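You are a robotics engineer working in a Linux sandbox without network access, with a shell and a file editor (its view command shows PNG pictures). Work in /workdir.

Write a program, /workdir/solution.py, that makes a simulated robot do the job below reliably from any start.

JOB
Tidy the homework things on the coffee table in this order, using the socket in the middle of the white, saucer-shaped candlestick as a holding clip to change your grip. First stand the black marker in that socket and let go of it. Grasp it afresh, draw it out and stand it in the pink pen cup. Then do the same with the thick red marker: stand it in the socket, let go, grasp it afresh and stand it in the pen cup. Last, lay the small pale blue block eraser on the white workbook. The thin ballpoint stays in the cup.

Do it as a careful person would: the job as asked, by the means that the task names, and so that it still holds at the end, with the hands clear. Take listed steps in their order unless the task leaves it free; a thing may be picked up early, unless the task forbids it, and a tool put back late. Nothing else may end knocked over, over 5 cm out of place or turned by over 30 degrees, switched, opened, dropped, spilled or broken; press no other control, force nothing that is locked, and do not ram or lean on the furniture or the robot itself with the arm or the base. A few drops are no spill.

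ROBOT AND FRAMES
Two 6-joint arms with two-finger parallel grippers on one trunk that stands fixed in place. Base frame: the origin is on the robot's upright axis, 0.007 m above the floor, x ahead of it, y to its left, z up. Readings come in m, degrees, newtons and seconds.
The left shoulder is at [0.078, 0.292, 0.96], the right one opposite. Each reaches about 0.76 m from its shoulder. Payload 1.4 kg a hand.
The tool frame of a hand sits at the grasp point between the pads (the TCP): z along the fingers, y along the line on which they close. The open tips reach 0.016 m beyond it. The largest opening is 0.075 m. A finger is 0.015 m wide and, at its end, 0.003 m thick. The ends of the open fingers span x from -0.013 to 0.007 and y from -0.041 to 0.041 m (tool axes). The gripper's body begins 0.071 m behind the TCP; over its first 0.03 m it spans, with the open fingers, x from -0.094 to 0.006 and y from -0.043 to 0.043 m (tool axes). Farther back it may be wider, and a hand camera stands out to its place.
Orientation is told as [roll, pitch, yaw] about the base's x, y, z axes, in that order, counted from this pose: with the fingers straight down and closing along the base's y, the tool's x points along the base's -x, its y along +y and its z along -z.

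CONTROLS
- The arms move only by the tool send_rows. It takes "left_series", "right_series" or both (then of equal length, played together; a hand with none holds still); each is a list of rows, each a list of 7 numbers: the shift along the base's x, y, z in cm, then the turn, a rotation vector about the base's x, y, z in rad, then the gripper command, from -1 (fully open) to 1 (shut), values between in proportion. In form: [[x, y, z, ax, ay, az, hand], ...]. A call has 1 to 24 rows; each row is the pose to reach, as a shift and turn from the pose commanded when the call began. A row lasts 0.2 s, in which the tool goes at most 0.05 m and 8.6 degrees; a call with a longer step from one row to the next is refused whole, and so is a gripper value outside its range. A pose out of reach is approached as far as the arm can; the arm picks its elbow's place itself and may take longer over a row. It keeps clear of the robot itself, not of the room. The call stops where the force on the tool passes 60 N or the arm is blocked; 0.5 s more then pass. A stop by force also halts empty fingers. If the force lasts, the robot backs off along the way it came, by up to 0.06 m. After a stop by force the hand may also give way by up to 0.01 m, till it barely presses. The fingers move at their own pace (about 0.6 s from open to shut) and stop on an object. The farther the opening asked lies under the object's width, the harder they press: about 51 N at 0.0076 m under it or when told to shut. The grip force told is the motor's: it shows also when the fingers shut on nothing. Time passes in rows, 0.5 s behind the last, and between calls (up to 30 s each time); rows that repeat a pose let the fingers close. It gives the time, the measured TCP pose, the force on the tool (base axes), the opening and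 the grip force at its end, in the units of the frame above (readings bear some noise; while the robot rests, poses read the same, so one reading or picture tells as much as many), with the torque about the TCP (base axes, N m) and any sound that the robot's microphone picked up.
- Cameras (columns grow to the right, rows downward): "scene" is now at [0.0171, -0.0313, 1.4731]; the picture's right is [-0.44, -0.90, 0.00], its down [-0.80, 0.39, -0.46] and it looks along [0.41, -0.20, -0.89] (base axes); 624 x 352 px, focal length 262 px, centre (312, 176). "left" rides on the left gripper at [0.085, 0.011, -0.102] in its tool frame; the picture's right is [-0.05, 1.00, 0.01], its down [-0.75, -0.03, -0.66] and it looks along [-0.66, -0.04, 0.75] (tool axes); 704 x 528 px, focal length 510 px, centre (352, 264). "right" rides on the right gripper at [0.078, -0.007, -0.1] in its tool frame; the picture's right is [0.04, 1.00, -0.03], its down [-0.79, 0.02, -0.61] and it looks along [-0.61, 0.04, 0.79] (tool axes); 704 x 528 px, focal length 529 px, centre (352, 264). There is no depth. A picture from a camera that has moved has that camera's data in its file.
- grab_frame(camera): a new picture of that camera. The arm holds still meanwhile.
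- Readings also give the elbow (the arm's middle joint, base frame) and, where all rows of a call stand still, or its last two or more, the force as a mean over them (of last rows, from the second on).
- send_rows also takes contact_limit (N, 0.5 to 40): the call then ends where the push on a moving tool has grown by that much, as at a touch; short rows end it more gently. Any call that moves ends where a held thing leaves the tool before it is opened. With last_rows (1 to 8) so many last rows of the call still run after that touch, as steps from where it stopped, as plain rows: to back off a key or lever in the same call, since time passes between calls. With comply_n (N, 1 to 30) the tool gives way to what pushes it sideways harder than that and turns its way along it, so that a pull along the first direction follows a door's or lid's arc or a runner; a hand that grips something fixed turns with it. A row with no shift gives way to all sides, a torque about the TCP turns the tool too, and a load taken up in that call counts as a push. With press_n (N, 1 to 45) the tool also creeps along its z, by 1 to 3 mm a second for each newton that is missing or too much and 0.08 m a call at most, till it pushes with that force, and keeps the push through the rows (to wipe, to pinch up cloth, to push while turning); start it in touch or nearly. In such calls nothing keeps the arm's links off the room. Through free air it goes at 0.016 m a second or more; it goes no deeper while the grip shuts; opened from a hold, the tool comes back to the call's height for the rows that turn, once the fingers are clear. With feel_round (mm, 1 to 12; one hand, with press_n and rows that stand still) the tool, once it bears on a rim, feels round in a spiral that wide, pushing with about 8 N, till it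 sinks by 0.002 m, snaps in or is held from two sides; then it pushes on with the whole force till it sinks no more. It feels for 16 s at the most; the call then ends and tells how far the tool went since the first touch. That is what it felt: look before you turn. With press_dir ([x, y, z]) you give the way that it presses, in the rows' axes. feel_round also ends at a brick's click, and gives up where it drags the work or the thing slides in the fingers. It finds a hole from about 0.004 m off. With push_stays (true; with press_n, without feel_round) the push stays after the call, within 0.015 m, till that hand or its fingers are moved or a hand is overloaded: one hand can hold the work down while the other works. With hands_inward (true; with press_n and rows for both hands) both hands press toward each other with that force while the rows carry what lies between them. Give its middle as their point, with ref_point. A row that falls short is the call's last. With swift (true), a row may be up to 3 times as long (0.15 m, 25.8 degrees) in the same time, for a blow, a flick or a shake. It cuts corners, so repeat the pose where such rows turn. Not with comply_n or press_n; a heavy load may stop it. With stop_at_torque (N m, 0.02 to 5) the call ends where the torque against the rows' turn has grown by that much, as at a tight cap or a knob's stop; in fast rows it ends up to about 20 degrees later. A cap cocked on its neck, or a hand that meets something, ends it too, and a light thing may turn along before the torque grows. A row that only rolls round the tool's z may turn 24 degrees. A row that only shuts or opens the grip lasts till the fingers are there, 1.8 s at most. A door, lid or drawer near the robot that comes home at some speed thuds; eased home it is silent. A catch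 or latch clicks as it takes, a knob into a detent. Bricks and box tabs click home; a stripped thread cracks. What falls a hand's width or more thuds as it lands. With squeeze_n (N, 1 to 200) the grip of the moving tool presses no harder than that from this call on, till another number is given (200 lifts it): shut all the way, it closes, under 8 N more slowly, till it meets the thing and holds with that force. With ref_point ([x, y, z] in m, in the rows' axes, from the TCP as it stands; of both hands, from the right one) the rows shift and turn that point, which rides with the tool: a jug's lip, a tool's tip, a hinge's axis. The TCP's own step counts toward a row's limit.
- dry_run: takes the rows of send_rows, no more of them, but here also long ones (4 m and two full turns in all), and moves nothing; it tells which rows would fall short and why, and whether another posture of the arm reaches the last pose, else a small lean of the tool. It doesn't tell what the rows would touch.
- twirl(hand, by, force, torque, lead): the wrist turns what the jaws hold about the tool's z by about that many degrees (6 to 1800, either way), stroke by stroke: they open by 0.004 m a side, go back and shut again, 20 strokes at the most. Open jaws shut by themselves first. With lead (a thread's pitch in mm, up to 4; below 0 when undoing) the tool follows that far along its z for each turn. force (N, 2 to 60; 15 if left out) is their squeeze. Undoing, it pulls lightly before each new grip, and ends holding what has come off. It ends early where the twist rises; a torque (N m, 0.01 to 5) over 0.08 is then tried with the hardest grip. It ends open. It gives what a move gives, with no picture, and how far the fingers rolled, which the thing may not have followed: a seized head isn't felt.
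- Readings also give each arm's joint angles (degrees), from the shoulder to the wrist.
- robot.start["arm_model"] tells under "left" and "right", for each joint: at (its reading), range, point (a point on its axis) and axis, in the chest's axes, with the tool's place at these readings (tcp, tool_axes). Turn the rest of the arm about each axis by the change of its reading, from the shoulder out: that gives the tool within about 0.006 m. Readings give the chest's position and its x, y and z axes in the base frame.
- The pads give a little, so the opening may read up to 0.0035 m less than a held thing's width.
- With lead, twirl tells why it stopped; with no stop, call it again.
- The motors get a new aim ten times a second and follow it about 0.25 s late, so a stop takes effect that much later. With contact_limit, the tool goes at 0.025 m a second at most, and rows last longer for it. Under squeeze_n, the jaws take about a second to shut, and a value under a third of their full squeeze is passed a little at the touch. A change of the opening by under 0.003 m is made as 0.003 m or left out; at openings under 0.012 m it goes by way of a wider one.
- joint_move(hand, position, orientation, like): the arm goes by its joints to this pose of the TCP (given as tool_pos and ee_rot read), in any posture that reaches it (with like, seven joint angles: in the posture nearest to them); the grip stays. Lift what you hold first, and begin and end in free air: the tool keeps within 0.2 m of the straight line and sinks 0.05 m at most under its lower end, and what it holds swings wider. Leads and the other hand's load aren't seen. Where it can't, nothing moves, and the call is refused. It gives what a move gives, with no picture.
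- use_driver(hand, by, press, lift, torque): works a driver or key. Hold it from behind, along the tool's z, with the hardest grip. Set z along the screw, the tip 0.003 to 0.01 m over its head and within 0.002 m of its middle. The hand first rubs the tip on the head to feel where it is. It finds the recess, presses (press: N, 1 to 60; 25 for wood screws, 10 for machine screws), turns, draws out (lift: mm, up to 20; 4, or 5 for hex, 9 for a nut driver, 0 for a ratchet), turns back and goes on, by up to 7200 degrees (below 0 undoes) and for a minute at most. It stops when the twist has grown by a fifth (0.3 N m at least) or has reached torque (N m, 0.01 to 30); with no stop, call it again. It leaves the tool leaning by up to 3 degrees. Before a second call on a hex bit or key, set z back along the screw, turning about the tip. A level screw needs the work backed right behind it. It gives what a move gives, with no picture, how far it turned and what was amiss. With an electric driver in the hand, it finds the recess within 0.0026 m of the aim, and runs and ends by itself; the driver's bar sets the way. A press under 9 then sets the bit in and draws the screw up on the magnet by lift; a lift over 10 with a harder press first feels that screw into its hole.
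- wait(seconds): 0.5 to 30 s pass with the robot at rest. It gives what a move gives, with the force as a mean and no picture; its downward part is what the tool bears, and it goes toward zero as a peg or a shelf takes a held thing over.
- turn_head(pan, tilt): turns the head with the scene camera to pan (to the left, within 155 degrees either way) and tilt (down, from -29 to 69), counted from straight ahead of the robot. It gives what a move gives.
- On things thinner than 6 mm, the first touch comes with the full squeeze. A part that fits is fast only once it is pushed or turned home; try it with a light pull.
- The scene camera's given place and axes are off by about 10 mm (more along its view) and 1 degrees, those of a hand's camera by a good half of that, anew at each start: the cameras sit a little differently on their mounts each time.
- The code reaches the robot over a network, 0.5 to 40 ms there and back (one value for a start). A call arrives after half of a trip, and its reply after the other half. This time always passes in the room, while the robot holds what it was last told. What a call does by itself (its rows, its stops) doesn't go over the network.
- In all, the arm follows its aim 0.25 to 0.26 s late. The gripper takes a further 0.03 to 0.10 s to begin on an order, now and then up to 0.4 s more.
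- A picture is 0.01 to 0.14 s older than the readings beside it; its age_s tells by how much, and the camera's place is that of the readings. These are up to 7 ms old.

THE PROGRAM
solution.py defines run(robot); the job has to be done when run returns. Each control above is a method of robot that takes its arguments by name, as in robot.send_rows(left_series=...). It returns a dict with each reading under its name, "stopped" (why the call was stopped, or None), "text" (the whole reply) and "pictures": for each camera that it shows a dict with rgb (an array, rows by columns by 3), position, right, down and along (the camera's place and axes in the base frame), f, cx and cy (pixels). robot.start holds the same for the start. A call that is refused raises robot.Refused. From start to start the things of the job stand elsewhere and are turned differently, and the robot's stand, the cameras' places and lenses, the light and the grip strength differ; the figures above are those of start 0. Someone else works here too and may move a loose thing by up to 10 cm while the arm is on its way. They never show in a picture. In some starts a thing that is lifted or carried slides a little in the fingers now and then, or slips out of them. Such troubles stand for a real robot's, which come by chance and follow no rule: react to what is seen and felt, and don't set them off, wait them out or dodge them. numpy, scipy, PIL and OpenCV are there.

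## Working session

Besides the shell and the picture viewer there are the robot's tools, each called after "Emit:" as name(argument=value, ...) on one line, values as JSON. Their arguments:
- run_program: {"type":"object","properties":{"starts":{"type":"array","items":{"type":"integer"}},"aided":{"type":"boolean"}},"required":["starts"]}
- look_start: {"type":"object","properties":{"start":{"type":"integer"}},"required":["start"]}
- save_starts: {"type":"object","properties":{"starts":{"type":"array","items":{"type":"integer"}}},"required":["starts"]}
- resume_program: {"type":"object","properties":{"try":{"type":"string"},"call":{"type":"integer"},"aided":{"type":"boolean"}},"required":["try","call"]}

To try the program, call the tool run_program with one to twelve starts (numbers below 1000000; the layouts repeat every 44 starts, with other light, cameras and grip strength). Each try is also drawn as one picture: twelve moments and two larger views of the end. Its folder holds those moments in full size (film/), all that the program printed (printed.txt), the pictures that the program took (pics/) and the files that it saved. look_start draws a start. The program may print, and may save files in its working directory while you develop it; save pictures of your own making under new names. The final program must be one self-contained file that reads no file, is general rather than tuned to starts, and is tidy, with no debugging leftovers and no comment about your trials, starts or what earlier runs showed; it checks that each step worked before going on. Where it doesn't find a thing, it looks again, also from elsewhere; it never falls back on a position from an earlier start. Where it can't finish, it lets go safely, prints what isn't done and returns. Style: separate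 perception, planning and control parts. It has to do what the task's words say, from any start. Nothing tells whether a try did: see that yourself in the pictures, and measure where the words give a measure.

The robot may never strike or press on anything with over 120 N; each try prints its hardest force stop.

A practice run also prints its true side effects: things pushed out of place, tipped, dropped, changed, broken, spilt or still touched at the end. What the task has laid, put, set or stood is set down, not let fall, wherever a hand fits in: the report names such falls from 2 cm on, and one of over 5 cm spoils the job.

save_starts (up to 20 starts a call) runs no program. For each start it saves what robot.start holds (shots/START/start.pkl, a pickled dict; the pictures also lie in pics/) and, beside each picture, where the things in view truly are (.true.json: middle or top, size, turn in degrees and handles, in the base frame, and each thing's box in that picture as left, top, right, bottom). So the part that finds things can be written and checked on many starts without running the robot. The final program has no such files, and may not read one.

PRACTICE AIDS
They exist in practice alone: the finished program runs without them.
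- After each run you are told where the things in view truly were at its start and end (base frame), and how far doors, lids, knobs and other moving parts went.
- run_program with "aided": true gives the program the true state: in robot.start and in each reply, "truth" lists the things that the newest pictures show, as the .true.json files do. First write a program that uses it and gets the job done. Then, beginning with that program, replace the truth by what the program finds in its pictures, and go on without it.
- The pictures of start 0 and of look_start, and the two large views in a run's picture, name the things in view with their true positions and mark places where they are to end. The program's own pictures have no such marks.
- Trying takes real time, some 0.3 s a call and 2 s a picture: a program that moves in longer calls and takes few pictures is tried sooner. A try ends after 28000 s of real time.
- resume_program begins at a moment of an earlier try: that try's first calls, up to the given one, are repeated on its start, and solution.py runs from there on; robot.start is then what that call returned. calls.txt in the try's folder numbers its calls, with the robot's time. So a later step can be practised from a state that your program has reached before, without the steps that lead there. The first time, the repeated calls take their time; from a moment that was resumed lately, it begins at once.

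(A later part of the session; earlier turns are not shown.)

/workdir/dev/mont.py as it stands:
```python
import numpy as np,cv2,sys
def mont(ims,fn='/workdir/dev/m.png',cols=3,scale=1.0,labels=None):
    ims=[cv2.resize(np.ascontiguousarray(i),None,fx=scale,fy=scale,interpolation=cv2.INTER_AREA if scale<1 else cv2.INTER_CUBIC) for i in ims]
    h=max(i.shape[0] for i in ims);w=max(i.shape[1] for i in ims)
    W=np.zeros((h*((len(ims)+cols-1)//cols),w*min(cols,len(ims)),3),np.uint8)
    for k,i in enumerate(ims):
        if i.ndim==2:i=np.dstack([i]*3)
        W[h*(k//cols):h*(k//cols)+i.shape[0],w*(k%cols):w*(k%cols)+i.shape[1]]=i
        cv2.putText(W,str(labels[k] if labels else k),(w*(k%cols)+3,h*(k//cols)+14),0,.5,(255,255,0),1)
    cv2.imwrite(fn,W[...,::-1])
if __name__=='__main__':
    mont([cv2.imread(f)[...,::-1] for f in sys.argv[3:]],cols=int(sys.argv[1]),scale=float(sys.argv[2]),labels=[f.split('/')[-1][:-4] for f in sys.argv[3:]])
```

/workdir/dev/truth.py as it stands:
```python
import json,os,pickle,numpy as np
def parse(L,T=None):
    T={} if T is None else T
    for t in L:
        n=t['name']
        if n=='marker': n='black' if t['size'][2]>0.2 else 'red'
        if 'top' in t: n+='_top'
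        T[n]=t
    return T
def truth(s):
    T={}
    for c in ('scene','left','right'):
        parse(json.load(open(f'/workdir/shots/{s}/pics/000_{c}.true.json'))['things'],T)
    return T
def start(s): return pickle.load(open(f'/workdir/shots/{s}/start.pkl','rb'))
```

```bash
cd /workdir/dev; cat parts/p6_job.py
```

```text
# ======================================================================================
# The job
# ======================================================================================

GOOD_PLAN = 0.004


class Scout:
    """Looks about with the head and the hands, and keeps the world up to date."""

    def __init__(self, robot, arms, world):
        self.robot, self.arms, self.world = robot, arms, world

    def travel(self, arm, joints):
        """Take an arm to these joints by a clear way, with the other arm parked."""
        if norm(arm.other.joints() - parked(arm.other.side)) > 0.3 and norm(joints - parked(arm.side)) > 0.3:
            self.travel(arm.other, parked(arm.other.side))
        space = Space(arm, self.world)
        waypoints, clearance = space.route(arm.joints(), joints)
        if clearance < min(0, space.clearance(arm.joints())) - 0.003:
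            raise Setback(f'the {arm.side} arm has no clear way')
        arm.follow(waypoints)

    def go(self, arm, pose):
        self.travel(arm, joints_for(arm.side, pose))

    def rise(self, arm):
        """Lift a hand straight out from among the things."""
        poses = shift(times(np.arange(0, 0.19, 0.02), Z)) @ arm.pose()
        joints = joints_for(arm.side, poses)
        clearance = np.minimum(Space(arm, self.world).clearance(joints), 0.035)
        best = np.where(reach_margin(arm.side, joints) > -0.002, clearance, -1).argmax()
        if best:
            arm.glide(poses[best])

    def park(self):
        for arm in sorted(self.arms.values(), key=lambda arm: -arm.pose()[2, 3]):
            if norm(arm.joints() - parked(arm.side)) > 0.3:
                self.travel(arm, parked(arm.side))

    def scene_view(self, toward=None):
        if toward is not None:
            self.robot.turn_head(pan=float(np.arctan2(toward[1], toward[0]) / DEG), tilt=66)
        view = SceneView(self.robot.grab_frame(camera='scene')['pictures']['scene'], self.world.scene_mount)
        stand = [(STAND_EDGE_X, -0.4), (STAND_EDGE_X, 0.4), (-0.1, 0.4), (-0.1, -0.4)]
        view.hide(view.project(np.c_[stand, [STAND_Z] * 4]), margin=1)
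        for arm in self.arms.values():
            links = [arm_root(arm.side)] + [origin(f) for f in arm_frames(arm.side, arm.joints())]
            for link, radius in zip(zip(links, links[1:]), (0.04, 0.04, 0.04, 0.035)):
                distance = norm(np.mean(link, 0) - origin(view.camera()))
                view.hide(view.project(np.array(link)), margin=int(radius / distance * view.focal))
        return view

    def survey(self):
        """Find the things roughly with the head camera, beginning with the cup."""
        world = self.world
        self.park()
        for pan in (0, -40, 40, -80, 80):
            view = self.scene_view(heading(pan * DEG))
            cup = world.detect(view, CUP, 0.5 * heading(pan * DEG), 0.45)
            candlestick = cup and world.detect(view, CANDLESTICK, cup.position(), 0.3, least=0.4)
            if candlestick:
                break
        else:
            raise Setback('the pen cup and the candlestick are not in sight')
        others = [world.detect(view, kind, cup.position(), radius, least=0.55)
                  for kind, radius in ((WORKBOOK, 0.48), (ERASER, 0.33), (RED, 0.3))]
        for found in filter(None, [cup, candlestick, *others]):
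            world.sighted(found, view, same_within=0)
        world.refine()
        self.calibrate(self.nearest_arm(world.things[CANDLESTICK].position()))
        world.supported += list(world.things[CANDLESTICK].corners()) + [world.things[CUP].position()]
        return True

    def glance(self, kind):
        """Where the head camera sees a thing, if it does."""
        world = self.world
        if kind is BLACK:
            return None
        if not any(arm.load for arm in self.arms.values()):
            self.park()
        view = self.scene_view(world.last_place[CUP])
        found = world.detect(view, kind, world.last_place[CUP], 0.5, least=0.45)
        return found and found.position()

    def nearest_arm(self, point):
        """The arm to look at a point with: one that is at work anyway, unless it is much farther."""
        def effort(arm):
            busy = norm(arm.joints() - parked(arm.side)) > 0.3
            return (norm((point - arm_root(arm.side)) * LEVEL)
                    - 0.1 * arm.calibration.done - 0.08 * busy - bool(arm.load))

        return min(self.arms.values(), key=effort)

    def calibrate(self, arm):
        """Learn an arm's errors from views of its fingers, the candlestick and the cup."""
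        if arm.calibration.done:
            return
        world, views = self.world, []
        arm.open()
        for joints in plan_calibration(arm, world, 6):
            self.travel(arm, joints)
            views.append(arm.look())
        world.sightings += fit_fingers(views)
        seen = 0
        for view in views:
            view.hide_hand()
            for kind in (CANDLESTICK, CUP):
                found = world.detect(view, kind, world.things[kind].position(), 0.09, UNSURE_LIFTS)
                seen += bool(found) and world.sighted(found, view, same_within=np.inf) < 0.15
        world.refine()
        if seen < 6:
            raise Setback(f'the {arm.side} camera did not see the candlestick and the cup')
        arm.calibration.done = True

    def look_at(self, points, **wishes):
        arm = self.nearest_arm(points.mean(0))
        self.calibrate(arm)
        self.travel(arm, plan_view(arm, self.world, points, **wishes))
        return arm.look()

    def check(self, view, kind, centre=None, radius=0.12):
        """Look for a resting thing in a picture; gives how far it is from its believed place."""
        world = self.world
        detect = world.detect_pen if isinstance(kind, Pen) else world.detect
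        found = detect(view, kind, world.things[kind].position() if centre is None else centre, radius)
        if not found:
            return np.nan
        gap = world.sighted(found, view)
        world.refine()
        return gap

    def areas(self, kind):
        """Where to search for a thing, the likeliest place first."""
        places = self.world.last_place
        yield places.get(kind, places.get(RED if kind is BLACK else None))
        yield self.glance(kind)
        back = np.arctan2(-places[CUP][1], -places[CUP][0])
        for angle in (25, -25, 80, -80, 150, -150):
            yield places[CUP] + 0.21 * heading(back + angle * DEG)

    def find(self, kind):
        """Look for a resting thing with a hand camera, till two pictures agree on its place."""
        world = self.world
        areas = (area for area in self.areas(kind) if area is not None)
        ring = heading(np.arange(12) * 30 * DEG)
        while True:
            view = None
            for _ in range(4 * (kind in world.things)):
                view = self.look_at(outskirts(world.things[kind]), unlike=view,
                                    distances=(0.22, 0.42 + 0.12 * (kind is WORKBOOK)))
                gap = self.check(view, kind)
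                if gap < 0.012:
                    world.supported.append(world.things[kind].position())
                    return True
                if np.isnan(gap):
                    break
            if kind not in (CUP, CANDLESTICK):
                world.things.pop(kind, None)
            area = next(areas, None)
            if area is None:
                return False
            area = np.r_[area[:2], world.table.height()]
            view = self.look_at(area + np.vstack([0.05 * ring, 0.1 * ring, 0.15 * ring]), distances=(0.35, 0.52))
            self.check(view, kind, area, 0.2)

    def find_standing(self, pen, holder):
        """Look from two sides at how the pens lean in a holder; tells whether this one is there."""
        world = self.world
        ring = heading(np.arange(12) * 30 * DEG)
        points = np.vstack([0.05 * ring + 0.01 * Z, 0.04 * ring + 0.12 * Z, 0.05 * ring + 0.2 * Z])
        tilts = (4, 22) if holder is CUP else (18, 36)
        views = []
        for _ in range(4):
            views.append(self.look_at(world.things[holder].position() + points, distances=(0.27, 0.4),
                                      tilts=tilts, unlike=views[-1] if views else None))
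            if self.check(views[-1], holder) > 0.01:
                del views[:-1]
            if len(views) < 2:
                continue
            found = {}
            for kind in dict.fromkeys([pen] + [body.kind for body in world.pens_in(holder)]):
                known = world.holder_of(kind) is holder
                ways_up = [world.things[kind].pose()[2, 2] > 0] if known else [True, False]
                found[kind] = most_alike(filter(None, [world.detect_standing(views[-2:], kind, holder, up)
                                                       for up in ways_up]), 0)
            world.things.update({kind: body for kind, body in found.items() if body})
            if found[pen]:
                return True
        return False

    def locate(self, pen, holders):
        """In which of these holders a marker stands (None: it lies on the table)."""
        believed = self.world.holder_of(pen)
        for holder in sorted(holders, key=lambda holder: holder is not believed):
            if self.find_standing(pen, holder) if holder else self.find(pen):
                return holder
            self.world.things.pop(pen, None)
        raise Setback(f'the {pen.name} is not to be found')


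class Hands:
    """Takes things up and puts them down."""

    def __init__(self, arms, world, scout):
        self.arms, self.world, self.scout = arms, world, scout
        self.doubted = {}

    def expect(self, seen, kind):
        """Break off for a new look at a thing that isn't seen, unless such a look found it unmoved."""
        position = self.world.things[kind].position()
        if not seen and norm(position - self.doubted.pop(kind, np.inf)) > 0.012:
            self.doubted[kind] = position
            raise Setback(f'the {kind.name} is not seen where it was')

    def pick(self, arm, kind, grip):
        """Take a resting thing off the table."""
        world, scout = self.world, self.scout
        scout.calibrate(arm)
        scout.go(arm, shift(0.06 * Z) @ footing(world.things[kind]) @ grip)
        view = arm.look()
        if kind is not ERASER:
            self.expect(world.track_pen(view, kind), kind)
        elif not scout.check(view, kind, radius=0.02) < 0.015:
            self.expect(False, kind)
        arm.open(pick_opening(world, kind))
        goal = footing(world.things[kind]) @ grip
        arm.approach(goal, -Z, (0.04, 0.027, 0.008))
        arm.touch_down(goal, beyond=-0.001 if kind is ERASER else 0.008)
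        arm.grasp(world.things[kind])
        del world.things[kind]
        arm.glide(shift(0.05 * Z) @ arm.pose())

    def lay(self, arm, spot, grip):
        """Set the load down on a footing and let go."""
        kind = arm.load.kind
        arm.approach(spot @ grip, -Z, [0.03])
        arm.touch_down(spot @ grip, beyond=0.025)
        arm.open(arm.opening + 0.018)
        self.world.put(kind, spot, spot[2, 3] - self.world.table.height())
        self.world.last_place[kind] = origin(spot)
        arm.glide(shift(0.06 * Z) @ arm.pose())
        arm.open()

    def fetch(self, kind, grips):
        """Take a thing in one of these grips; if none is in reach, only lay it where one will be."""
        merit, arm, grip = plan_pick(self.arms, self.world, kind, grips)
        relay = plan_relay(self.arms, self.world, kind, grips) if merit < GOOD_PLAN else [-1]
        if max(merit, relay[0]) < -0.006:
            raise Setback(f'the {kind.name} cannot be reached')
        if merit > relay[0] - 0.002:
            self.pick(arm, kind, grip)
            return arm
        _, arm, grip, spot = relay
        self.pick(arm, kind, grip)
        self.scout.go(arm, shift(0.05 * Z) @ spot @ grip)
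        self.lay(arm, spot, grip)
        return None

    def aim_at_socket(self, arm):
        """Hover with a marker till its lower end shows against the socket; gives the pose to end at."""
        world, views = self.world, []
        socket, load = world.things[CANDLESTICK], arm.load
        stance = plan_socket_stance(arm, world)

        def above(height, ahead=0.0):
            return shift(socket.position()) @ stance @ shift([ahead, 0, height]) @ arm.load.grip()

        self.scout.go(arm, above(0.1))
        for height, ahead in ((0.06, 0), (0.047, 0), (0.06, 0.016), (0.06, -0.016), (0.05, 0), (0.045, 0)):
            views.append(arm.look())
            found = world.detect_socket(views[-1], socket, 0.003 if len(views) > 1 else 0.016)
            self.expect(found or len(views) > 1, CANDLESTICK)
            socket = found or socket
            arm.load, marks = measure_held(load, views[-3:])
            lower, groove, upper = marks if load.cap_up() else marks[::-1]
            if len(views) >= 3 and min(lower, max(groove, upper)) > 0.4:
                arm.descend_to(above(0.038))
                return above(0), -axis(stance, 2)
            arm.descend_to(above(height, ahead))
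        raise Setback(f'it is not clear how the {load.kind.name} sits in the fingers')

    def let_stand(self, arm, holder, opening):
        """Let go of a marker whose lower end is down in a holder, and draw the hand back."""
        world, pen, cap_up = self.world, arm.load.kind, arm.load.cap_up()
        stance = shift(-world.things[holder].position()) @ arm.pose() @ inverse(arm.load.grip())
        arm.open(opening)
        world.put(holder, footing(world.things[holder]))
        world.things[pen] = world.standing(pen, holder, origin(stance), axis(stance, 2), cap_up)
        world.last_place[pen] = world.things[holder].position()
        arm.glide(shift(0.025 * Z) @ arm.pose() @ shift(-0.05 * Z))
        arm.open()

    def stand_in_socket(self, arm):
        goal, way = self.aim_at_socket(arm)
        mouth = shift((SOCKET_FLOOR - SOCKET_TOP) * way) @ goal
        if arm.touch_down(mouth, 0.012, way) < np.inf or arm.touch_down(goal, 0.02, way) == np.inf:
            raise Setback(f'the {arm.load.kind.name} did not go into the socket')
        self.let_stand(arm, CANDLESTICK, FULLY_OPEN)

    def regrasp(self, pen):
        """Grasp the marker in the socket afresh and draw it out."""
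        world, scout = self.world, self.scout
        merit, arm, grip = plan_regrasp(self.arms, world, pen)
        if merit < -0.015:
            raise Setback(f'the {pen.name} cannot be taken from the socket to the cup')
        scout.calibrate(arm)
        scout.go(arm, lower_end(world.things[pen]) @ grip @ shift(-0.06 * Z))
        view = arm.look()
        if Outline(world.things[CANDLESTICK], view).visible.mean() > 0.4:
            self.expect(scout.check(view, CANDLESTICK) < 0.01, CANDLESTICK)
        self.expect(world.track_pen(view, pen), pen)
        arm.open(0.045)
        foot = lower_end(world.things[pen])
        arm.approach(foot @ grip, axis(foot @ grip, 2), (0.035, 0.012, 0))
        arm.grasp(world.things[pen])
        del world.things[pen]
        world.put(CANDLESTICK, footing(world.things[CANDLESTICK]))
        pivot = world.things[CANDLESTICK].position() + 0.02 * Z
        upright = shift(pivot) @ swing(axis(foot, 2), Z) @ shift(-pivot) @ arm.pose()
        arm.glide(shift(0.008 * Z) @ upright, pace=0.3)
        arm.approach(shift(0.06 * Z) @ upright, Z, (0.045, 0.03, 0))
        return arm

    def stand_in_cup(self, arm):
        world, scout, pen = self.world, self.scout, arm.load.kind
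        stance = plan_cup_stance(arm, world)

        def above(height):
            return shift(world.things[CUP].position()) @ stance @ shift(height * Z) @ arm.load.grip()

        scout.go(arm, above(CUP_HOVER))
        view = arm.look()
        arm.load = most_alike([measure_held(arm.load, [view])[0]], 0.33) or arm.load
        if Outline(world.things[CUP], view).visible.mean() < 0.4:
            view = scout.scene_view()
        self.expect(scout.check(view, CUP, radius=0.05) < 0.015, CUP)
        arm.descend_to(above(CUP_TOP + 0.005))
        if not -0.014 < arm.touch_down(above(0), 0.025, -axis(stance, 2)) < np.inf:
            raise Setback(f'the {pen.name} did not go down to the bottom of the cup')
        self.let_stand(arm, CUP, 0.035)

    def lay_on_workbook(self, arm):
        world, scout = self.world, self.scout
        spots, dislike = workbook_spots(world)
        _, spot, grip = plan_laying(arm, world, spots, dislike, without=[WORKBOOK])
        scout.go(arm, shift(0.06 * Z) @ spot @ grip)
        self.expect(scout.check(scout.scene_view(), WORKBOOK, radius=0.04) < 0.02, WORKBOOK)
        self.lay(arm, spot, grip)

    def put_down(self, arm):
        """Get rid of a load safely: on a free spot, else in the socket, else right beneath."""
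        spots, room = free_spots(self.world, arm.load.kind, 600)
        merit, spot, grip = plan_laying(arm, self.world, spots, np.maximum(0.025 - room, 0))
        try:
            if merit < -0.002 and arm.load.kind is not ERASER:
                self.stand_in_socket(arm)
            else:
                self.scout.go(arm, shift(0.05 * Z) @ spot @ grip)
                self.lay(arm, spot, grip)
        except Setback:
            if arm.load:
                arm.touch_down(arm.pose(), beyond=0.2)
                arm.open()

    def recover(self):
        """After a setback, get both hands free and clear."""
        for arm in self.arms.values():
            self.scout.rise(arm)
            if arm.load:
                self.put_down(arm)
                self.scout.rise(arm)
            if arm.lost:
                self.world.last_place.update([arm.lost])
                arm.lost = None
            arm.open()


class Job:
    """Looks at how far each part of the job has got, and takes the next step from there."""

    def __init__(self, robot):
        self.arms = {side: Arm(robot, side) for side in SIDES}
        self.arms['left'].other, self.arms['right'].other = self.arms['right'], self.arms['left']
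        self.world = World()
        self.scout = Scout(robot, self.arms, self.world)
        self.hands = Hands(self.arms, self.world, self.scout)
        self.stood_in_socket = set()

    def persist(self, advance, setbacks=7):
        """Advance a part of the job till it is seen to be done."""
        troubled = False
        for _ in range(20):
            try:
                if troubled:
                    self.hands.recover()
                troubled = False
                if advance():
                    return
            except Setback as setback:
                troubled, setbacks = True, setbacks - 1
                if not setbacks:
                    raise
                print(f'Trying again: {setback}.')
        raise Setback('too many attempts')

    def deliver(self, arm, put, look_again, attempts=4):
        """Put a load in its place, looking at that place again after a failure."""
        for left in reversed(range(attempts)):
            try:
                return put(arm)
            except Setback as setback:
                if not left or not arm.load:
                    raise
                print(f'Trying again: {setback}.')
                self.scout.rise(arm)
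                look_again()

    def look_over_table(self):
        for kind in (ERASER, RED, WORKBOOK):
            self.scout.find(kind)
        self.scout.find_standing(BALLPOINT, CUP)
        return True

    def advance_marker(self, pen):
        scout, hands = self.scout, self.hands
        holder = scout.locate(pen, [CANDLESTICK] + [CUP] * (pen in self.stood_in_socket) + [None])
        if holder is CANDLESTICK:
            self.stood_in_socket.add(pen)
            self.deliver(hands.regrasp(pen), hands.stand_in_cup, lambda: scout.find_standing(BALLPOINT, CUP))
        elif holder is None:
            arm = hands.fetch(pen, grips_for_socket(self.arms, self.world, pen))
            if arm:
                self.deliver(arm, hands.stand_in_socket, lambda: scout.find(CANDLESTICK))
        return holder is CUP

    def advance_eraser(self):
        scout, hands = self.scout, self.hands
        if not (scout.find(WORKBOOK) and scout.find(ERASER)):
            raise Setback('the eraser or the workbook is not to be found')
        arm = hands.fetch(ERASER, grips_for_workbook(self.arms, self.world))
        if arm:
            self.deliver(arm, hands.lay_on_workbook, lambda: scout.find(WORKBOOK))
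            view = scout.look_at(outskirts(self.world.things[ERASER]))
            scout.look_at(outskirts(self.world.things[ERASER]), unlike=view, tilts=(25, 40))
        return bool(arm)

    def run(self):
        parts = {'find the table': self.scout.survey,
                 'look over the things': self.look_over_table,
                 'stand the black marker in the cup': lambda: self.advance_marker(BLACK),
                 'stand the red marker in the cup': lambda: self.advance_marker(RED),
                 'lay the eraser on the workbook': self.advance_eraser}
        try:
            for name in list(parts):
                self.persist(parts[name])
                del parts[name]
        except Setback as setback:
            print(f'Not done, as {setback}:', '; '.join(parts) + '.')
        try:
            self.hands.recover()
            self.scout.park()
        except Setback as setback:
            print(f'The hands are not drawn back, as {setback}.')


def run(robot):
    Job(robot).run()
```

```bash
cd /workdir/runs; cat 012_start4/trace.txt | cut -c1-150; ls 012_start4 | head -20
```

```text
  0 persist()
  0  survey() -> True
  4   detect(pen cup [0.5 0.  0. ] 0.4500) -> pen cup:0.79
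  4   detect(candlestick [0.55 0.04 0.43] 0.3000) -> candlestick:0.86
  4   detect(workbook [0.55 0.04 0.43] 0.4800) -> workbook:0.89
  4   detect(eraser [0.55 0.04 0.43] 0.3300) -> eraser:0.86
  4   detect(red marker [0.55 0.04 0.43] 0.3000) -> red marker:0.78
 17   detect(candlestick [0.52 0.2  0.43] 0.0900 -0.0500 -0.0250 0.0000 0.0250 0.0500) -> candlestick:0.82
 17   detect(pen cup [0.55 0.04 0.43] 0.0900 -0.0500 -0.0250 0.0000 0.0250 0.0500) -> pen cup:0.52
 17   detect(candlestick [0.52 0.2  0.43] 0.0900 -0.0500 -0.0250 0.0000 0.0250 0.0500) -> candlestick:0.78
 17   detect(pen cup [0.55 0.04 0.43] 0.0900 -0.0500 -0.0250 0.0000 0.0250 0.0500) -> pen cup:0.49
 17   detect(candlestick [0.52 0.2  0.43] 0.0900 -0.0500 -0.0250 0.0000 0.0250 0.0500) -> candlestick:0.82
 17   detect(pen cup [0.55 0.04 0.43] 0.0900 -0.0500 -0.0250 0.0000 0.0250 0.0500) -> pen cup:0.51
 17   detect(candlestick [0.52 0.2  0.43] 0.0900 -0.0500 -0.0250 0.0000 0.0250 0.0500) -> candlestick:0.81
 17   detect(pen cup [0.55 0.04 0.43] 0.0900 -0.0500 -0.0250 0.0000 0.0250 0.0500) -> pen cup:0.66
 17   detect(candlestick [0.52 0.2  0.43] 0.0900 -0.0500 -0.0250 0.0000 0.0250 0.0500) -> candlestick:0.83
 17   detect(pen cup [0.55 0.04 0.43] 0.0900 -0.0500 -0.0250 0.0000 0.0250 0.0500) -> pen cup:0.77
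 17   detect(candlestick [0.52 0.2  0.43] 0.0900 -0.0500 -0.0250 0.0000 0.0250 0.0500) -> candlestick:0.82
 17   detect(pen cup [0.55 0.04 0.43] 0.0900 -0.0500 -0.0250 0.0000 0.0250 0.0500) -> pen cup:0.56
 17 persist()
 17  look_over_table() -> True
 17   find(eraser) -> True
 19    check(eraser) -> 0.0057
 19     detect(eraser [0.35 0.01 0.43] 0.1200) -> eraser:0.66
 19   find(red marker) -> True
 21    check(red marker) -> 0.0215
 21     detect_pen(red marker [ 0.39 -0.06  0.43] 0.1200) -> red marker:0.79
 23    check(red marker) -> 0.0016
 23     detect_pen(red marker [ 0.39 -0.08  0.43] 0.1200) -> red marker:0.77
 23   find(workbook) -> True
 38    detect(candlestick [0.52 0.18 0.43] 0.0900 -0.0500 -0.0250 0.0000 0.0250 0.0500) -> None
 38    detect(pen cup [0.55 0.02 0.43] 0.0900 -0.0500 -0.0250 0.0000 0.0250 0.0500) -> pen cup:0.70
 38    detect(candlestick [0.52 0.18 0.43] 0.0900 -0.0500 -0.0250 0.0000 0.0250 0.0500) -> candlestick:0.83
 38    detect(pen cup [0.55 0.02 0.43] 0.0900 -0.0500 -0.0250 0.0000 0.0250 0.0500) -> pen cup:0.79
 38    detect(candlestick [0.52 0.18 0.43] 0.0900 -0.0500 -0.0250 0.0000 0.0250 0.0500) -> candlestick:0.83
 38    detect(pen cup [0.55 0.02 0.43] 0.0900 -0.0500 -0.0250 0.0000 0.0250 0.0500) -> pen cup:0.80
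 38    detect(candlestick [0.52 0.18 0.43] 0.0900 -0.0500 -0.0250 0.0000 0.0250 0.0500) -> candlestick:0.84
 38    detect(pen cup [0.55 0.02 0.43] 0.0900 -0.0500 -0.0250 0.0000 0.0250 0.0500) -> pen cup:0.76
 38    detect(candlestick [0.52 0.18 0.43] 0.0900 -0.0500 -0.0250 0.0000 0.0250 0.0500) -> candlestick:0.82
 38    detect(pen cup [0.55 0.02 0.43] 0.0900 -0.0500 -0.0250 0.0000 0.0250 0.0500) -> pen cup:0.76
 38    detect(candlestick [0.52 0.18 0.43] 0.0900 -0.0500 -0.0250 0.0000 0.0250 0.0500) -> candlestick:0.69
 38    detect(pen cup [0.55 0.02 0.43] 0.0900 -0.0500 -0.0250 0.0000 0.0250 0.0500) -> pen cup:0.71
 41    check(workbook) -> 0.0156
 41     detect(workbook [ 0.55 -0.26  0.43] 0.1200) -> workbook:0.91
 43    check(workbook) -> 0.0086
 43     detect(workbook [ 0.55 -0.28  0.42] 0.1200) -> workbook:0.91
 43   find_standing(ballpoint pen cup) -> True
 45    check(pen cup) -> 0.0056
 45     detect(pen cup [0.54 0.01 0.42] 0.1200) -> pen cup:0.74
 47    check(pen cup) -> 0.0043
 47     detect(pen cup [0.54 0.01 0.42] 0.1200) -> pen cup:0.77
 47    detect_standing(ballpoint pen cup True) -> ballpoint:0.78
 47    detect_standing(ballpoint pen cup False) -> ballpoint:0.67
 47 persist()
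 47  advance_marker(black marker) -> False
 47   locate(black marker)
 47    find(black marker) -> True
 49     check(black marker [ 0.39 -0.08  0.42] 0.2000) -> inf
 49      detect_pen(black marker [ 0.39 -0.08  0.42] 0.2000) -> black marker:0.60
 51     check(black marker) -> 0.0036
 51      detect_pen(black marker [ 0.38 -0.06  0.43] 0.1200) -> black marker:0.71
 51   plan_pick(black marker) -> -0.0076 left
 51   plan_relay(black marker) -> 0.0062 right
 53   track_pen(black marker) -> True
 57   touch_down(right) -> 0.0019
 63   grasp(right black marker:0.38)
 67   touch_down(right) -> 0.0003
 79  advance_marker(black marker) -> False
 79   locate(black marker)
 79    find(black marker) -> True
 83     check(black marker) -> 0.0023
 83      detect_pen(black marker [0.41 0.08 0.43] 0.1200) -> black marker:0.67
 83   plan_pick(black marker) -> 0.0085 left
 85   track_pen(black marker) -> True
 89   touch_down(left) -> -0.0012
 94   grasp(left black marker:0.49)
 96   deliver(left)
 99    detect_socket(candlestick:0.00 0.0160) -> None
 99    find(candlestick) -> True
102     check(candlestick) -> 0.0003
102      detect(candlestick [0.52 0.17 0.43] 0.1200) -> candlestick:0.80
105    detect_socket(candlestick:0.00 0.0160) -> candlestick:0.00
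105    measure_held(black marker:0.00) -> black marker:0.54 [0.   0.83 0.54]
108    detect_socket(candlestick:0.00 0.0030) -> None
108    measure_held(black marker:0.00) -> black marker:0.55 [0.   0.83 0.71]
111    detect_socket(candlestick:0.00 0.0030) -> candlestick:0.00
111    measure_held(black marker:0.00) -> black marker:0.56 [0.   0.84 0.73]
113    touch_down(left 0.0120 [-0. -0. -1.]) -> inf
120    touch_down(left 0.0200 [-0. -0. -1.]) -> -0.0028
128  advance_marker(black marker) !! the black marker is not seen where it was
128   locate(black marker) -> candlestick
128    find_standing(black marker candlestick) -> True
130     check(candlestick) -> 0.0015
130      detect(candlestick [0.52 0.17 0.42] 0.1200) -> candlestick:0.75
132     check(candlestick) -> 0.0014
132      detect(candlestick [0.52 0.16 0.43] 0.1200) -> candlestick:0.73
132     detect_standing(black marker candlestick False) -> None
134     check(candlestick) -> 0.0029
134      detect(candlestick [0.52 0.17 0.43] 0.1200) -> candlestick:0.73
134     detect_standing(black marker candlestick False) -> None
136     check(candlestick) -> 0.0013
136      detect(candlestick [0.52 0.17 0.43] 0.1200) -> candlestick:0.75
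136     detect_standing(black marker candlestick False) -> black marker:0.44
136   plan_regrasp(black marker) -> 0.0098 left
138   check(candlestick) -> 0.0014
138    detect(candlestick [0.52 0.17 0.43] 0.1200) -> candlestick:0.71
138   track_pen(black marker) -> False
138  advance_marker(black marker) -> True
138   locate(black marker) -> pen cup
138    find_standing(black marker candlestick) -> False
140     check(candlestick) -> 0.0015
140      detect(candlestick [0.52 0.17 0.43] 0.1200) -> candlestick:0.74
142     check(candlestick) -> 0.0015
142      detect(candlestick [0.52 0.17 0.43] 0.1200) -> candlestick:0.74
142     detect_standing(black marker candlestick False) -> None
144     check(candlestick) -> 0.0021
144      detect(candlestick [0.52 0.17 0.43] 0.1200) -> candlestick:0.74
144     detect_standing(black marker candlestick False) -> None
146     check(candlestick) -> 0.0005
146      detect(candlestick [0.52 0.17 0.43] 0.1200) -> candlestick:0.75
146     detect_standing(black marker candlestick False) -> None
146    find_standing(black marker pen cup) -> True
148     check(pen cup) -> 0.0054
148      detect(pen cup [0.54 0.01 0.42] 0.1200) -> pen cup:0.69
150     check(pen cup) -> 0.0086
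150      detect(pen cup [0.54 0.01 0.43] 0.1200) -> pen cup:0.67
150     detect_standing(black marker pen cup True) -> None
150     detect_standing(black marker pen cup False) -> None
150     detect_standing(ballpoint pen cup True) -> ballpoint:0.75
152     check(pen cup) -> 0.0026
152      detect(pen cup [0.54 0.01 0.42] 0.1200) -> pen cup:0.76
152     detect_standing(black marker pen cup True) -> None
152     detect_standing(black marker pen cup False) -> None
152     detect_standing(ballpoint pen cup True) -> ballpoint:0.67
154     check(pen cup) -> 0.0063
154      detect(pen cup [0.54 0.01 0.42] 0.1200) -> pen cup:0.60
154     detect_standing(black marker pen cup True) -> black marker:0.43
154     detect_standing(black marker pen cup False) -> None
154     detect_standing(ballpoint pen cup True) -> ballpoint:0.67
154 persist()
154  advance_marker(red marker) -> False
154   locate(red marker)
154    find(red marker) -> True
157     check(red marker) -> 0.0134
157      detect_pen(red marker [ 0.39 -0.08  0.43] 0.1200) -> red marker:0.80
159     check(red marker) -> 0.0037
159      detect_pen(red marker [ 0.37 -0.09  0.43] 0.1200) -> red marker:0.81
159   plan_pick(red marker) -> -0.0084 left
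159   plan_relay(red marker) -> 0.0092 right
161   track_pen(red marker) -> True
165   touch_down(right) -> 0.0031
172   grasp(right red marker:0.44)
176   touch_down(right) -> 0.0045
190  advance_marker(red marker) -> False
190   locate(red marker)
190    find(red marker) -> True
192     check(red marker) -> 0.0156
192      detect_pen(red marker [ 0.41 -0.    0.43] 0.1200) -> red marker:0.83
194     check(red marker) -> 0.0045
194      detect_pen(red marker [ 0.4  -0.01  0.43] 0.1200) -> red marker:0.82
194   plan_pick(red marker) -> -0.0142 left
194   plan_relay(red marker) -> 0.0071 right
196   track_pen(red marker) -> True
200   touch_down(right) -> 0.0025
206   grasp(right red marker:0.44)
210   touch_down(right) -> 0.0029
223  advance_marker(red marker) -> False
223   locate(red marker)
223    find(red marker) -> True
227     check(red marker) -> 0.0053
227      detect_pen(red marker [0.4  0.07 0.43] 0.1200) -> red marker:0.83
227   plan_pick(red marker) -> 0.0115 left
229   track_pen(red marker) -> True
233   touch_down(left) -> -0.0007
238   grasp(left red marker:0.49)
240   deliver(left)
243    detect_socket(candlestick:0.00 0.0160) -> None
243    measure_held(red marker:0.00) -> red marker:0.57 [0.79 0.61 0.  ]
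246    detect_socket(candlestick:0.00 0.0030) -> None
246    measure_held(red marker:0.00) -> red marker:0.59 [0.79 0.7  0.  ]
249    detect_socket(candlestick:0.00 0.0030) -> None
249    measure_held(red marker:0.00) -> red marker:0.59 [0.79 0.74 0.  ]
251    touch_down(left 0.0120 [-0. -0. -1.]) -> -0.0037
256    find(candlestick) -> True
258     check(candlestick) -> 0.0156
258      detect(candlestick [0.52 0.17 0.43] 0.1200) -> candlestick:0.76
260     check(candlestick) -> 0.0020
260      detect(candlestick [0.51 0.18 0.43] 0.1200) -> candlestick:0.78
262    detect_socket(candlestick:0.00 0.0160) -> candlestick:0.00
262    measure_held(red marker:0.59) -> red marker:0.58 [0.57 0.63 0.  ]
265    detect_socket(candlestick:0.00 0.0030) -> candlestick:0.00
265    measure_held(red marker:0.59) -> red marker:0.59 [0.78 0.61 0.  ]
268    detect_socket(candlestick:0.00 0.0030) -> candlestick:0.00
268    measure_held(red marker:0.59) -> red marker:0.58 [0.85 0.63 0.  ]
270    touch_down(left 0.0120 [-0. -0. -1.]) -> -0.0007
276    find(candlestick) -> True
278     check(candlestick) -> 0.0028
278      detect(candlestick [0.51 0.18 0.43] 0.1200) -> candlestick:0.79
280    detect_socket(candlestick:0.00 0.0160) -> candlestick:0.00
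280    measure_held(red marker:0.58) -> red marker:0.54 [0.49 0.58 0.  ]
283    detect_socket(candlestick:0.00 0.0030) -> candlestick:0.00
283    measure_held(red marker:0.58) -> red marker:0.54 [0.77 0.58 0.  ]
286    detect_socket(candlestick:0.00 0.0030) -> candlestick:0.00
286    measure_held(red marker:0.58) -> red marker:0.55 [0.82 0.58 0.  ]
288    touch_down(left 0.0120 [-0. -0. -1.]) -> inf
295    touch_down(left 0.0200 [-0. -0. -1.]) -> 0.0046
306  advance_marker(red marker) !! the red marker is not seen where it was
306   locate(red marker) -> candlestick
306    find_standing(red marker candlestick) -> True
308     check(candlestick) -> 0.0017
308      detect(candlestick [0.51 0.18 0.43] 0.1200) -> candlestick:0.70
310     check(candlestick) -> 0.0025
310      detect(candlestick [0.51 0.18 0.43] 0.1200) -> candlestick:0.71
310     detect_standing(red marker candlestick True) -> red marker:0.44
310   plan_regrasp(red marker) -> 0.0108 left
312   check(candlestick) -> 0.0011
312    detect(candlestick [0.51 0.18 0.43] 0.1200) -> candlestick:0.68
312   track_pen(red marker) -> False
312  advance_marker(red marker) -> False
312   locate(red marker) -> candlestick
312    find_standing(red marker candlestick) -> True
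314     check(candlestick) -> 0.0016
314      detect(candlestick [0.51 0.18 0.43] 0.1200) -> candlestick:0.71
316     check(candlestick) -> 0.0024
316      detect(candlestick [0.51 0.18 0.43] 0.1200) -> candlestick:0.71
316     detect_standing(red marker candlestick True) -> red marker:0.53
316   plan_regrasp(red marker) -> 0.0108 left
318   check(candlestick) -> 0.0008
318    detect(candlestick [0.51 0.18 0.43] 0.1200) -> candlestick:0.69
318   track_pen(red marker) -> False
322   grasp(left red marker:0.53)
327   deliver(left)
329    measure_held(red marker:0.00) -> red marker:0.57 [0.53 0.19 0.87]
329    check(pen cup) -> 0.0013
329     detect(pen cup [0.54 0.01 0.42] 0.0500) -> pen cup:0.75
331    touch_down(left 0.0250 [ 0.03 -0.09 -1.  ]) -> 0.0023
355  advance_marker(red marker) -> True
355   locate(red marker) -> pen cup
355    find_standing(red marker pen cup) -> True
357     check(pen cup) -> 0.0051
357      detect(pen cup [0.54 0.01 0.43] 0.1200) -> pen cup:0.62
359     check(pen cup) -> 0.0023
359      detect(pen cup [0.54 0.01 0.42] 0.1200) -> pen cup:0.71
359     detect_standing(red marker pen cup True) -> red marker:0.56
359     detect_standing(ballpoint pen cup True) -> ballpoint:0.62
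359     detect_standing(black marker pen cup True) -> None
359 persist()
359  advance_eraser() -> True
359   find(workbook) -> True
363    check(workbook) -> 0.0083
363     detect(workbook [ 0.55 -0.27  0.42] 0.1200) -> workbook:0.90
363   find(eraser) -> True
365    check(eraser) -> 0.0082
365     detect(eraser [0.34 0.   0.42] 0.1200) -> eraser:0.55
365   plan_pick(eraser) -> 0.0106 right
367   check(eraser) -> 0.0117
367    detect(eraser [0.34 0.   0.42] 0.0200) -> eraser:0.62
371   touch_down(right) -> inf
374   grasp(right eraser:0.00)
376   deliver(right)
378    check(workbook) -> 0.0102
378     detect(workbook [ 0.55 -0.27  0.42] 0.0400) -> workbook:0.82
379    touch_down(right) -> -0.0000
calls.txt
film
film.png
log.pkl
pics
printed.txt
solution.py
trace.txt
```

```bash
cd /workdir/dev; cat lib.py replay.py steps.py ed.py dump.py
```

```text
import pickle,glob,time,sys,os,truth as tr
from mont import mont
for _f in sorted(glob.glob('/workdir/dev/parts/p*.py')): exec(compile(open(_f).read(),_f,'exec'))
np.set_printoptions(precision=1,suppress=True,linewidth=220)
def told(st,c): return frame(Rotation.from_euler('xyz',st[c+'_ee_rot'],degrees=True).as_matrix()@np.diag([-1.,1,-1]),st[c+'_tool_pos'])
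KN={'black':BLACK,'red':RED,'eraser':ERASER,'workbook':WORKBOOK,'pen cup':CUP,'white candlestick_top':CANDLESTICK,'ballpoint pen':BALLPOINT}
def tpos(T,n): return np.array(T[n].get('centre') or T[n]['top'])
def draw(view,bodies,k=1,gamma=.7):
    im=np.clip((view.rgb/255.)**gamma*255,0,255).astype(np.uint8);im[view.free==0]//=2
    im=cv2.resize(im,None,fx=k,fy=k,interpolation=cv2.INTER_CUBIC)
    for b in bodies:
        if b is None: continue
        for u in (b if isinstance(b,Outline) else Outline(b,view)).pixels:
            x,y=((u+.5)*k).astype(int)
            if 0<=x<im.shape[1] and 0<=y<im.shape[0]: im[y:y+2,x:x+2]=(0,255,0)
    return im
class Plain(HandView):
    def __init__(s,o):
        C=o['cam'];View.__init__(s,dict(rgb=o['rgb'],f=o['f'],cx=352,cy=264,right=C[:3,0],down=C[:3,1],along=C[:3,2],position=C[:3,3]));s.o=o;s.opening=o['opening'];s.hide_hand()
    def tool(s): return s.o['tool']
    def mount(s): return inverse(s.o['tool'])@s.o['cam']
    def unknowns(s): return []
def data(pat='*'):
    for f in sorted(glob.glob(f'/workdir/dev/data/{pat}.pkl')):
        for o in pickle.load(open(f,'rb')): yield o
def world_of(o):
    W=World();W.table.error.value[0]=o['h']-.43
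    for k in KN.values():
        if k.name in o['things']:
            P,rest=o['things'][k.name];b=W.resting(k,0*Z,0,.001);b.guess=shift(-o['h']*Z)@P
            if rest: W.things[k]=b
    return W
def strip(v,P,k=3,w=14,l=125):
    a=P[:3,2];c=P[:3,3];s=unit(np.cross(a,c-v.camera()[:3,3]))
    pts=c+np.arange(-l,l,1/k)[None,:,None]/1000*a+np.arange(-w,w,1/k)[:,None,None]/1000*s
    im=sample(v.rgb,v.project(pts),cv2.INTER_CUBIC);return ((im/255.)**.6*255).astype(np.uint8)
def offset(o): return (o['things']['candlestick'][0][:3,3]-tpos(o['T'],'white candlestick_top'))*LEVEL
"""replay.py RUN [calls...]  : replays a run's own program on its log; draws the beliefs into the pictures"""
import pickle,glob,sys,os,cv2,numpy as np,truth as tr
from mont import mont
np.set_printoptions(precision=1,suppress=True,linewidth=220)
def folder(r): return sorted(glob.glob(f'/workdir/runs/{r}*') if '_' in r or r[0]=='0' and len(r)==3 else glob.glob(f'/workdir/runs/*_start{r}'))[-1]
class End(BaseException): pass
class Fake:
    Refused=ValueError
    def __init__(s,d,hook=None,stop=1e9):
        s.d=d;s.L=pickle.load(open(d+'/log.pkl','rb'));s.i=0;s.hook=hook;s.stop=stop;s.T={};s.P=sorted(glob.glob(d+'/pics/*.png'),key=lambda f:int(f.split('/')[-1].split('_')[0]))[3:];s.start=s.get(0)
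    def get(s,i):
        r=s.L[i][2];tr.parse(r.get('truth',[]),s.T)
        for c,p in r['pictures'].items(): p['rgb']=np.ascontiguousarray(cv2.imread(s.P.pop(0) if i else f'{s.d}/pics/000_{c}.png')[...,::-1])
        return r
    def __getattr__(s,n):
        def call(**k):
            if s.hook: s.hook(s)
            s.i+=1
            if s.i>=len(s.L) or s.i>s.stop: raise End
            if s.L[s.i][0]!=n: print('diverged at',s.i,n);raise End
            return s.get(s.i)
        return call
def draw(G,view,bodies,k=1,gamma=.75):
    im=np.clip((view.rgb/255.)**gamma*255,0,255).astype(np.uint8);im=cv2.resize(im,None,fx=k,fy=k,interpolation=cv2.INTER_CUBIC)
    for b in bodies:
        o=G['Outline'](b,view)
        for u,v in zip(o.pixels,o.visible):
            x,y=np.clip((u+.5)*k-.5,-9,9999).astype(int)
            if 0<=x<im.shape[1] and 0<=y<im.shape[0]: im[y:y+2,x:x+2]=(0,255,0) if v else (0,160,255)
    return im
def replay(r,on_view=None,stop=1e9,src=None):
    d=folder(r);G={};code=open(src or d+'/solution.py').read();exec(compile(code,src or d+'/solution.py','exec'),G);V={};init=G['View'].__init__;J=[]
    def vi(v,p): init(v,p);V[F.i]=v
    G['View'].__init__=vi
    def hook(F):
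        if F.i and F.i in V and on_view: on_view(G,J[0],F,V[F.i])
    F=Fake(d,hook,stop);J.append(G['Job'](G['Tap'](F)))
    try: J[0].run();hook(F)
    except End: pass
    except G['Setback'] as e: hook(F)
    return G,J[0],F,V
if __name__=='__main__':
    want=[int(a) for a in sys.argv[2:]];ims=[];lab=[]
    def on_view(G,J,F,v):
        if want and F.i not in want: return
        B=list(J.world.things.values())
        if hasattr(v,'calibration'): B+=[b for b in [J.arms[v.calibration.side].load] if b]
        ims.append(draw(G,v,B)[:450]);lab.append(F.i)
    replay(sys.argv[1],on_view,max(want) if want else 1e9);n=len(ims)
    mont(ims,cols=2 if n<=4 else 3 if n<=9 else 4 if n<=20 else 5,scale=1 if n<=4 else .75 if n<=9 else .55 if n<=20 else .45,labels=lab)
import pickle,sys,numpy as np
from replay import folder
import truth as tr
np.set_printoptions(precision=1,suppress=True,linewidth=250,floatmode='fixed',sign=' ')
L=pickle.load(open(folder(sys.argv[1])+'/log.pkl','rb'));a,b=map(int,sys.argv[2:4]);T={}
for i,(n,k,r) in enumerate(L[:b+1]):
    if 'left_tool_pos' not in r:
        if i>=a and len(sys.argv)>4:
            T=tr.parse(r.get('truth',[]));print(i,'pic',[(m,T[m].get('centre') or T[m]['top'],T[m]['yaw'],T[m].get('tilt')) for m in T if any(w in m for w in sys.argv[4:])])
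        continue
    if i>=a and n=='send_rows':
        s='left' if 'left_series' in k else 'right';R=np.array(k[s+'_series'])
        print(i,s[0],len(R),'cmd',R[-1,:3]*10,'got',(np.array(r[s+'_tool_pos'])-last[s+'_tool_pos'])*1000,'F',np.array(r[s+'_contact_force']),'w',r[s+'_gripper_width'],r['stopped'] or '',*[l[:70] for l in r['text'].split('\n') if 'reach' in l or 'leant' in l or 'sound' in l or 'thud' in l])
    last=r
import glob
def sub(a,b,n=1):
    hit=[f for f in glob.glob('/workdir/dev/parts/p*.py') if a in open(f).read()]
    assert len(hit)==1,(len(hit),a[:80]);s=open(hit[0]).read();assert n==0 or s.count(a)==n,(s.count(a),a[:80]);open(hit[0],'w').write(s.replace(a,b))
def redef(head,new):
    """replace the def/class that starts with this line"""
    hit=[f for f in glob.glob('/workdir/dev/parts/p*.py') if '\n'+head in open(f).read()];assert len(hit)==1,(hit,head)
    L=open(hit[0]).read().split('\n');I=[i for i,l in enumerate(L) if l.startswith(head)];assert len(I)==1,head;i=I[0];ind=len(head)-len(head.lstrip());j=i+1
    while j<len(L) and (not L[j].strip() or len(L[j])-len(L[j].lstrip())>ind): j+=1
    k=j
    while not L[k-1].strip(): k-=1
    open(hit[0],'w').write('\n'.join(L[:i]+(new.strip('\n').split('\n')+L[k:] if new.strip() else L[j:])))
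"""dump.py RUNS: store each hand view with beliefs as plain data -> data/RUN.pkl"""
from replay import *
os.makedirs('data',exist_ok=True)
for r in sys.argv[1:]:
    out=[];pre={}
    def on_view(G,J,F,v):
        if not hasattr(v,'calibration'): return
        a=J.arms[v.calibration.side]
        out.append(dict(i=F.i,v=v,done=v.calibration.done,T=dict(F.T),load=a.load and (a.load.kind.name,a.load.local()),things={k.name:(b.pose(),b.carrier is J.world.table) for k,b in J.world.things.items()},cam=v.camera(),tool=v.tool(),h=J.world.table.height()))
        if v.calibration.done:
            for o in out:
                if not o['done']: o.update(done=True,cam=o['v'].camera(),tool=o['v'].tool(),h=out[-1]['h'],things=out[-1]['things'],cal=True)
    G,J,F,V=replay(r,on_view)
    for o in out:
        v=o.pop('v');o.update(rgb=v.rgb,f=v.focal,opening=v.opening,run=os.path.basename(F.d))
    pickle.dump(out,open('data/'+os.path.basename(F.d)+'.pkl','wb'))
```

```bash
cd /workdir/dev; export OMP_NUM_THREADS=1; time python replay.py 012_start4 85 99 105 108 111 130 132 136 138; python steps.py 012_start4 111 130 black pen3 marker
```

```text
Trying again: the candlestick is not seen where it was.
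Trying again: the black marker is not seen where it was.
111 pic [('black', [0.517, 0.181, 0.581], 163.0, 179)]
112 l 3 cmd [-2.9 -1.4 -6.3] got [-2.1 -0.7 -4.9] F [-3.4 -0.5  4.2] w 0.0129 
113 l 3 cmd [ 2.6  1.6 -3.3] got [ 2.1  0.8 -4.5] F [-0.2 -1.0  1.7] w 0.0129 
114 l 2 cmd [-0.5 -0.1 -3.0] got [-0.2  0.0 -2.9] F [-3.3 -1.6  2.9] w 0.0129 
115 l 2 cmd [-0.4 -0.1 -3.0] got [-1.6 -0.3 -2.8] F [-3.4 -2.1  3.0] w 0.0129 
116 l 2 cmd [ 0.3 -0.0 -3.0] got [ 1.3  0.5 -3.0] F [-7.8 -4.3  8.1] w 0.0129 
117 l 2 cmd [-0.3 -0.2 -3.0] got [-1.0 -0.3 -3.7] F [-4.0 -2.4  4.2] w 0.0129 
118 l 2 cmd [ 0.1 -0.1 -3.0] got [ 0.0  0.1 -3.1] F [-4.7 -1.6  5.7] w 0.0129 
119 l 2 cmd [ 0.1 -0.1 -3.0] got [ 0.3 -0.1 -2.9] F [-2.8 -2.2  4.1] w 0.0129 
120 l 2 cmd [ 0.0 -0.1 -3.0] got [ 0.7  0.0 -2.8] F [-0.6 -0.7 -0.4] w 0.0129 
121 l 2 cmd [-0.2 -0.1 -5.3] got [-0.7  0.2 -5.4] F [-2.2 -1.5  2.5] w 0.0129 
122 l 2 cmd [ 0.0 -0.2 -3.7] got [ 0.4 -0.3 -3.8] F [ 3.6  0.7 -3.9] w 0.0129 
123 l 2 cmd [-0.1 -0.0 -3.0] got [-0.2  0.2 -3.4] F [-5.7 -1.3  6.4] w 0.0129 
124 l 2 cmd [-0.0 -0.1 -3.0] got [-0.5 -0.3 -0.8] F [-3.0 -0.5  3.2] w 0.0129 
125 l 2 cmd [ 0.2 -0.0 -3.0] got [-0.3 -0.1 -1.6] F [-3.7 -0.6  4.7] w 0.0129 
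126 l 2 cmd [-0.0 -0.0  3.0] got [-0.6 -0.1  0.1] F [-1.0 -0.9  1.1] w 0.0129 
127 l 3 cmd [ 0.0  0.0  0.0] got [ 0.3  0.1  0.7] F [-2.1 -0.7  2.6] w 0.0748 
128 l 6 cmd [-0.7 46.2 53.9] got [-7.7 43.6 43.9] F [ 1.6 -0.2 -3.6] w 0.0748 
129 l 17 cmd [-43.6 -65.7 117.4] got [-39.8 -61.7 121.2] F [-2.6  0.9  0.1] w 0.0748 
130 pic [('black', [0.503, 0.216, 0.527], -180.0, 154)]
real	0m17.577s
user	0m17.184s
sys	0m0.712s
```

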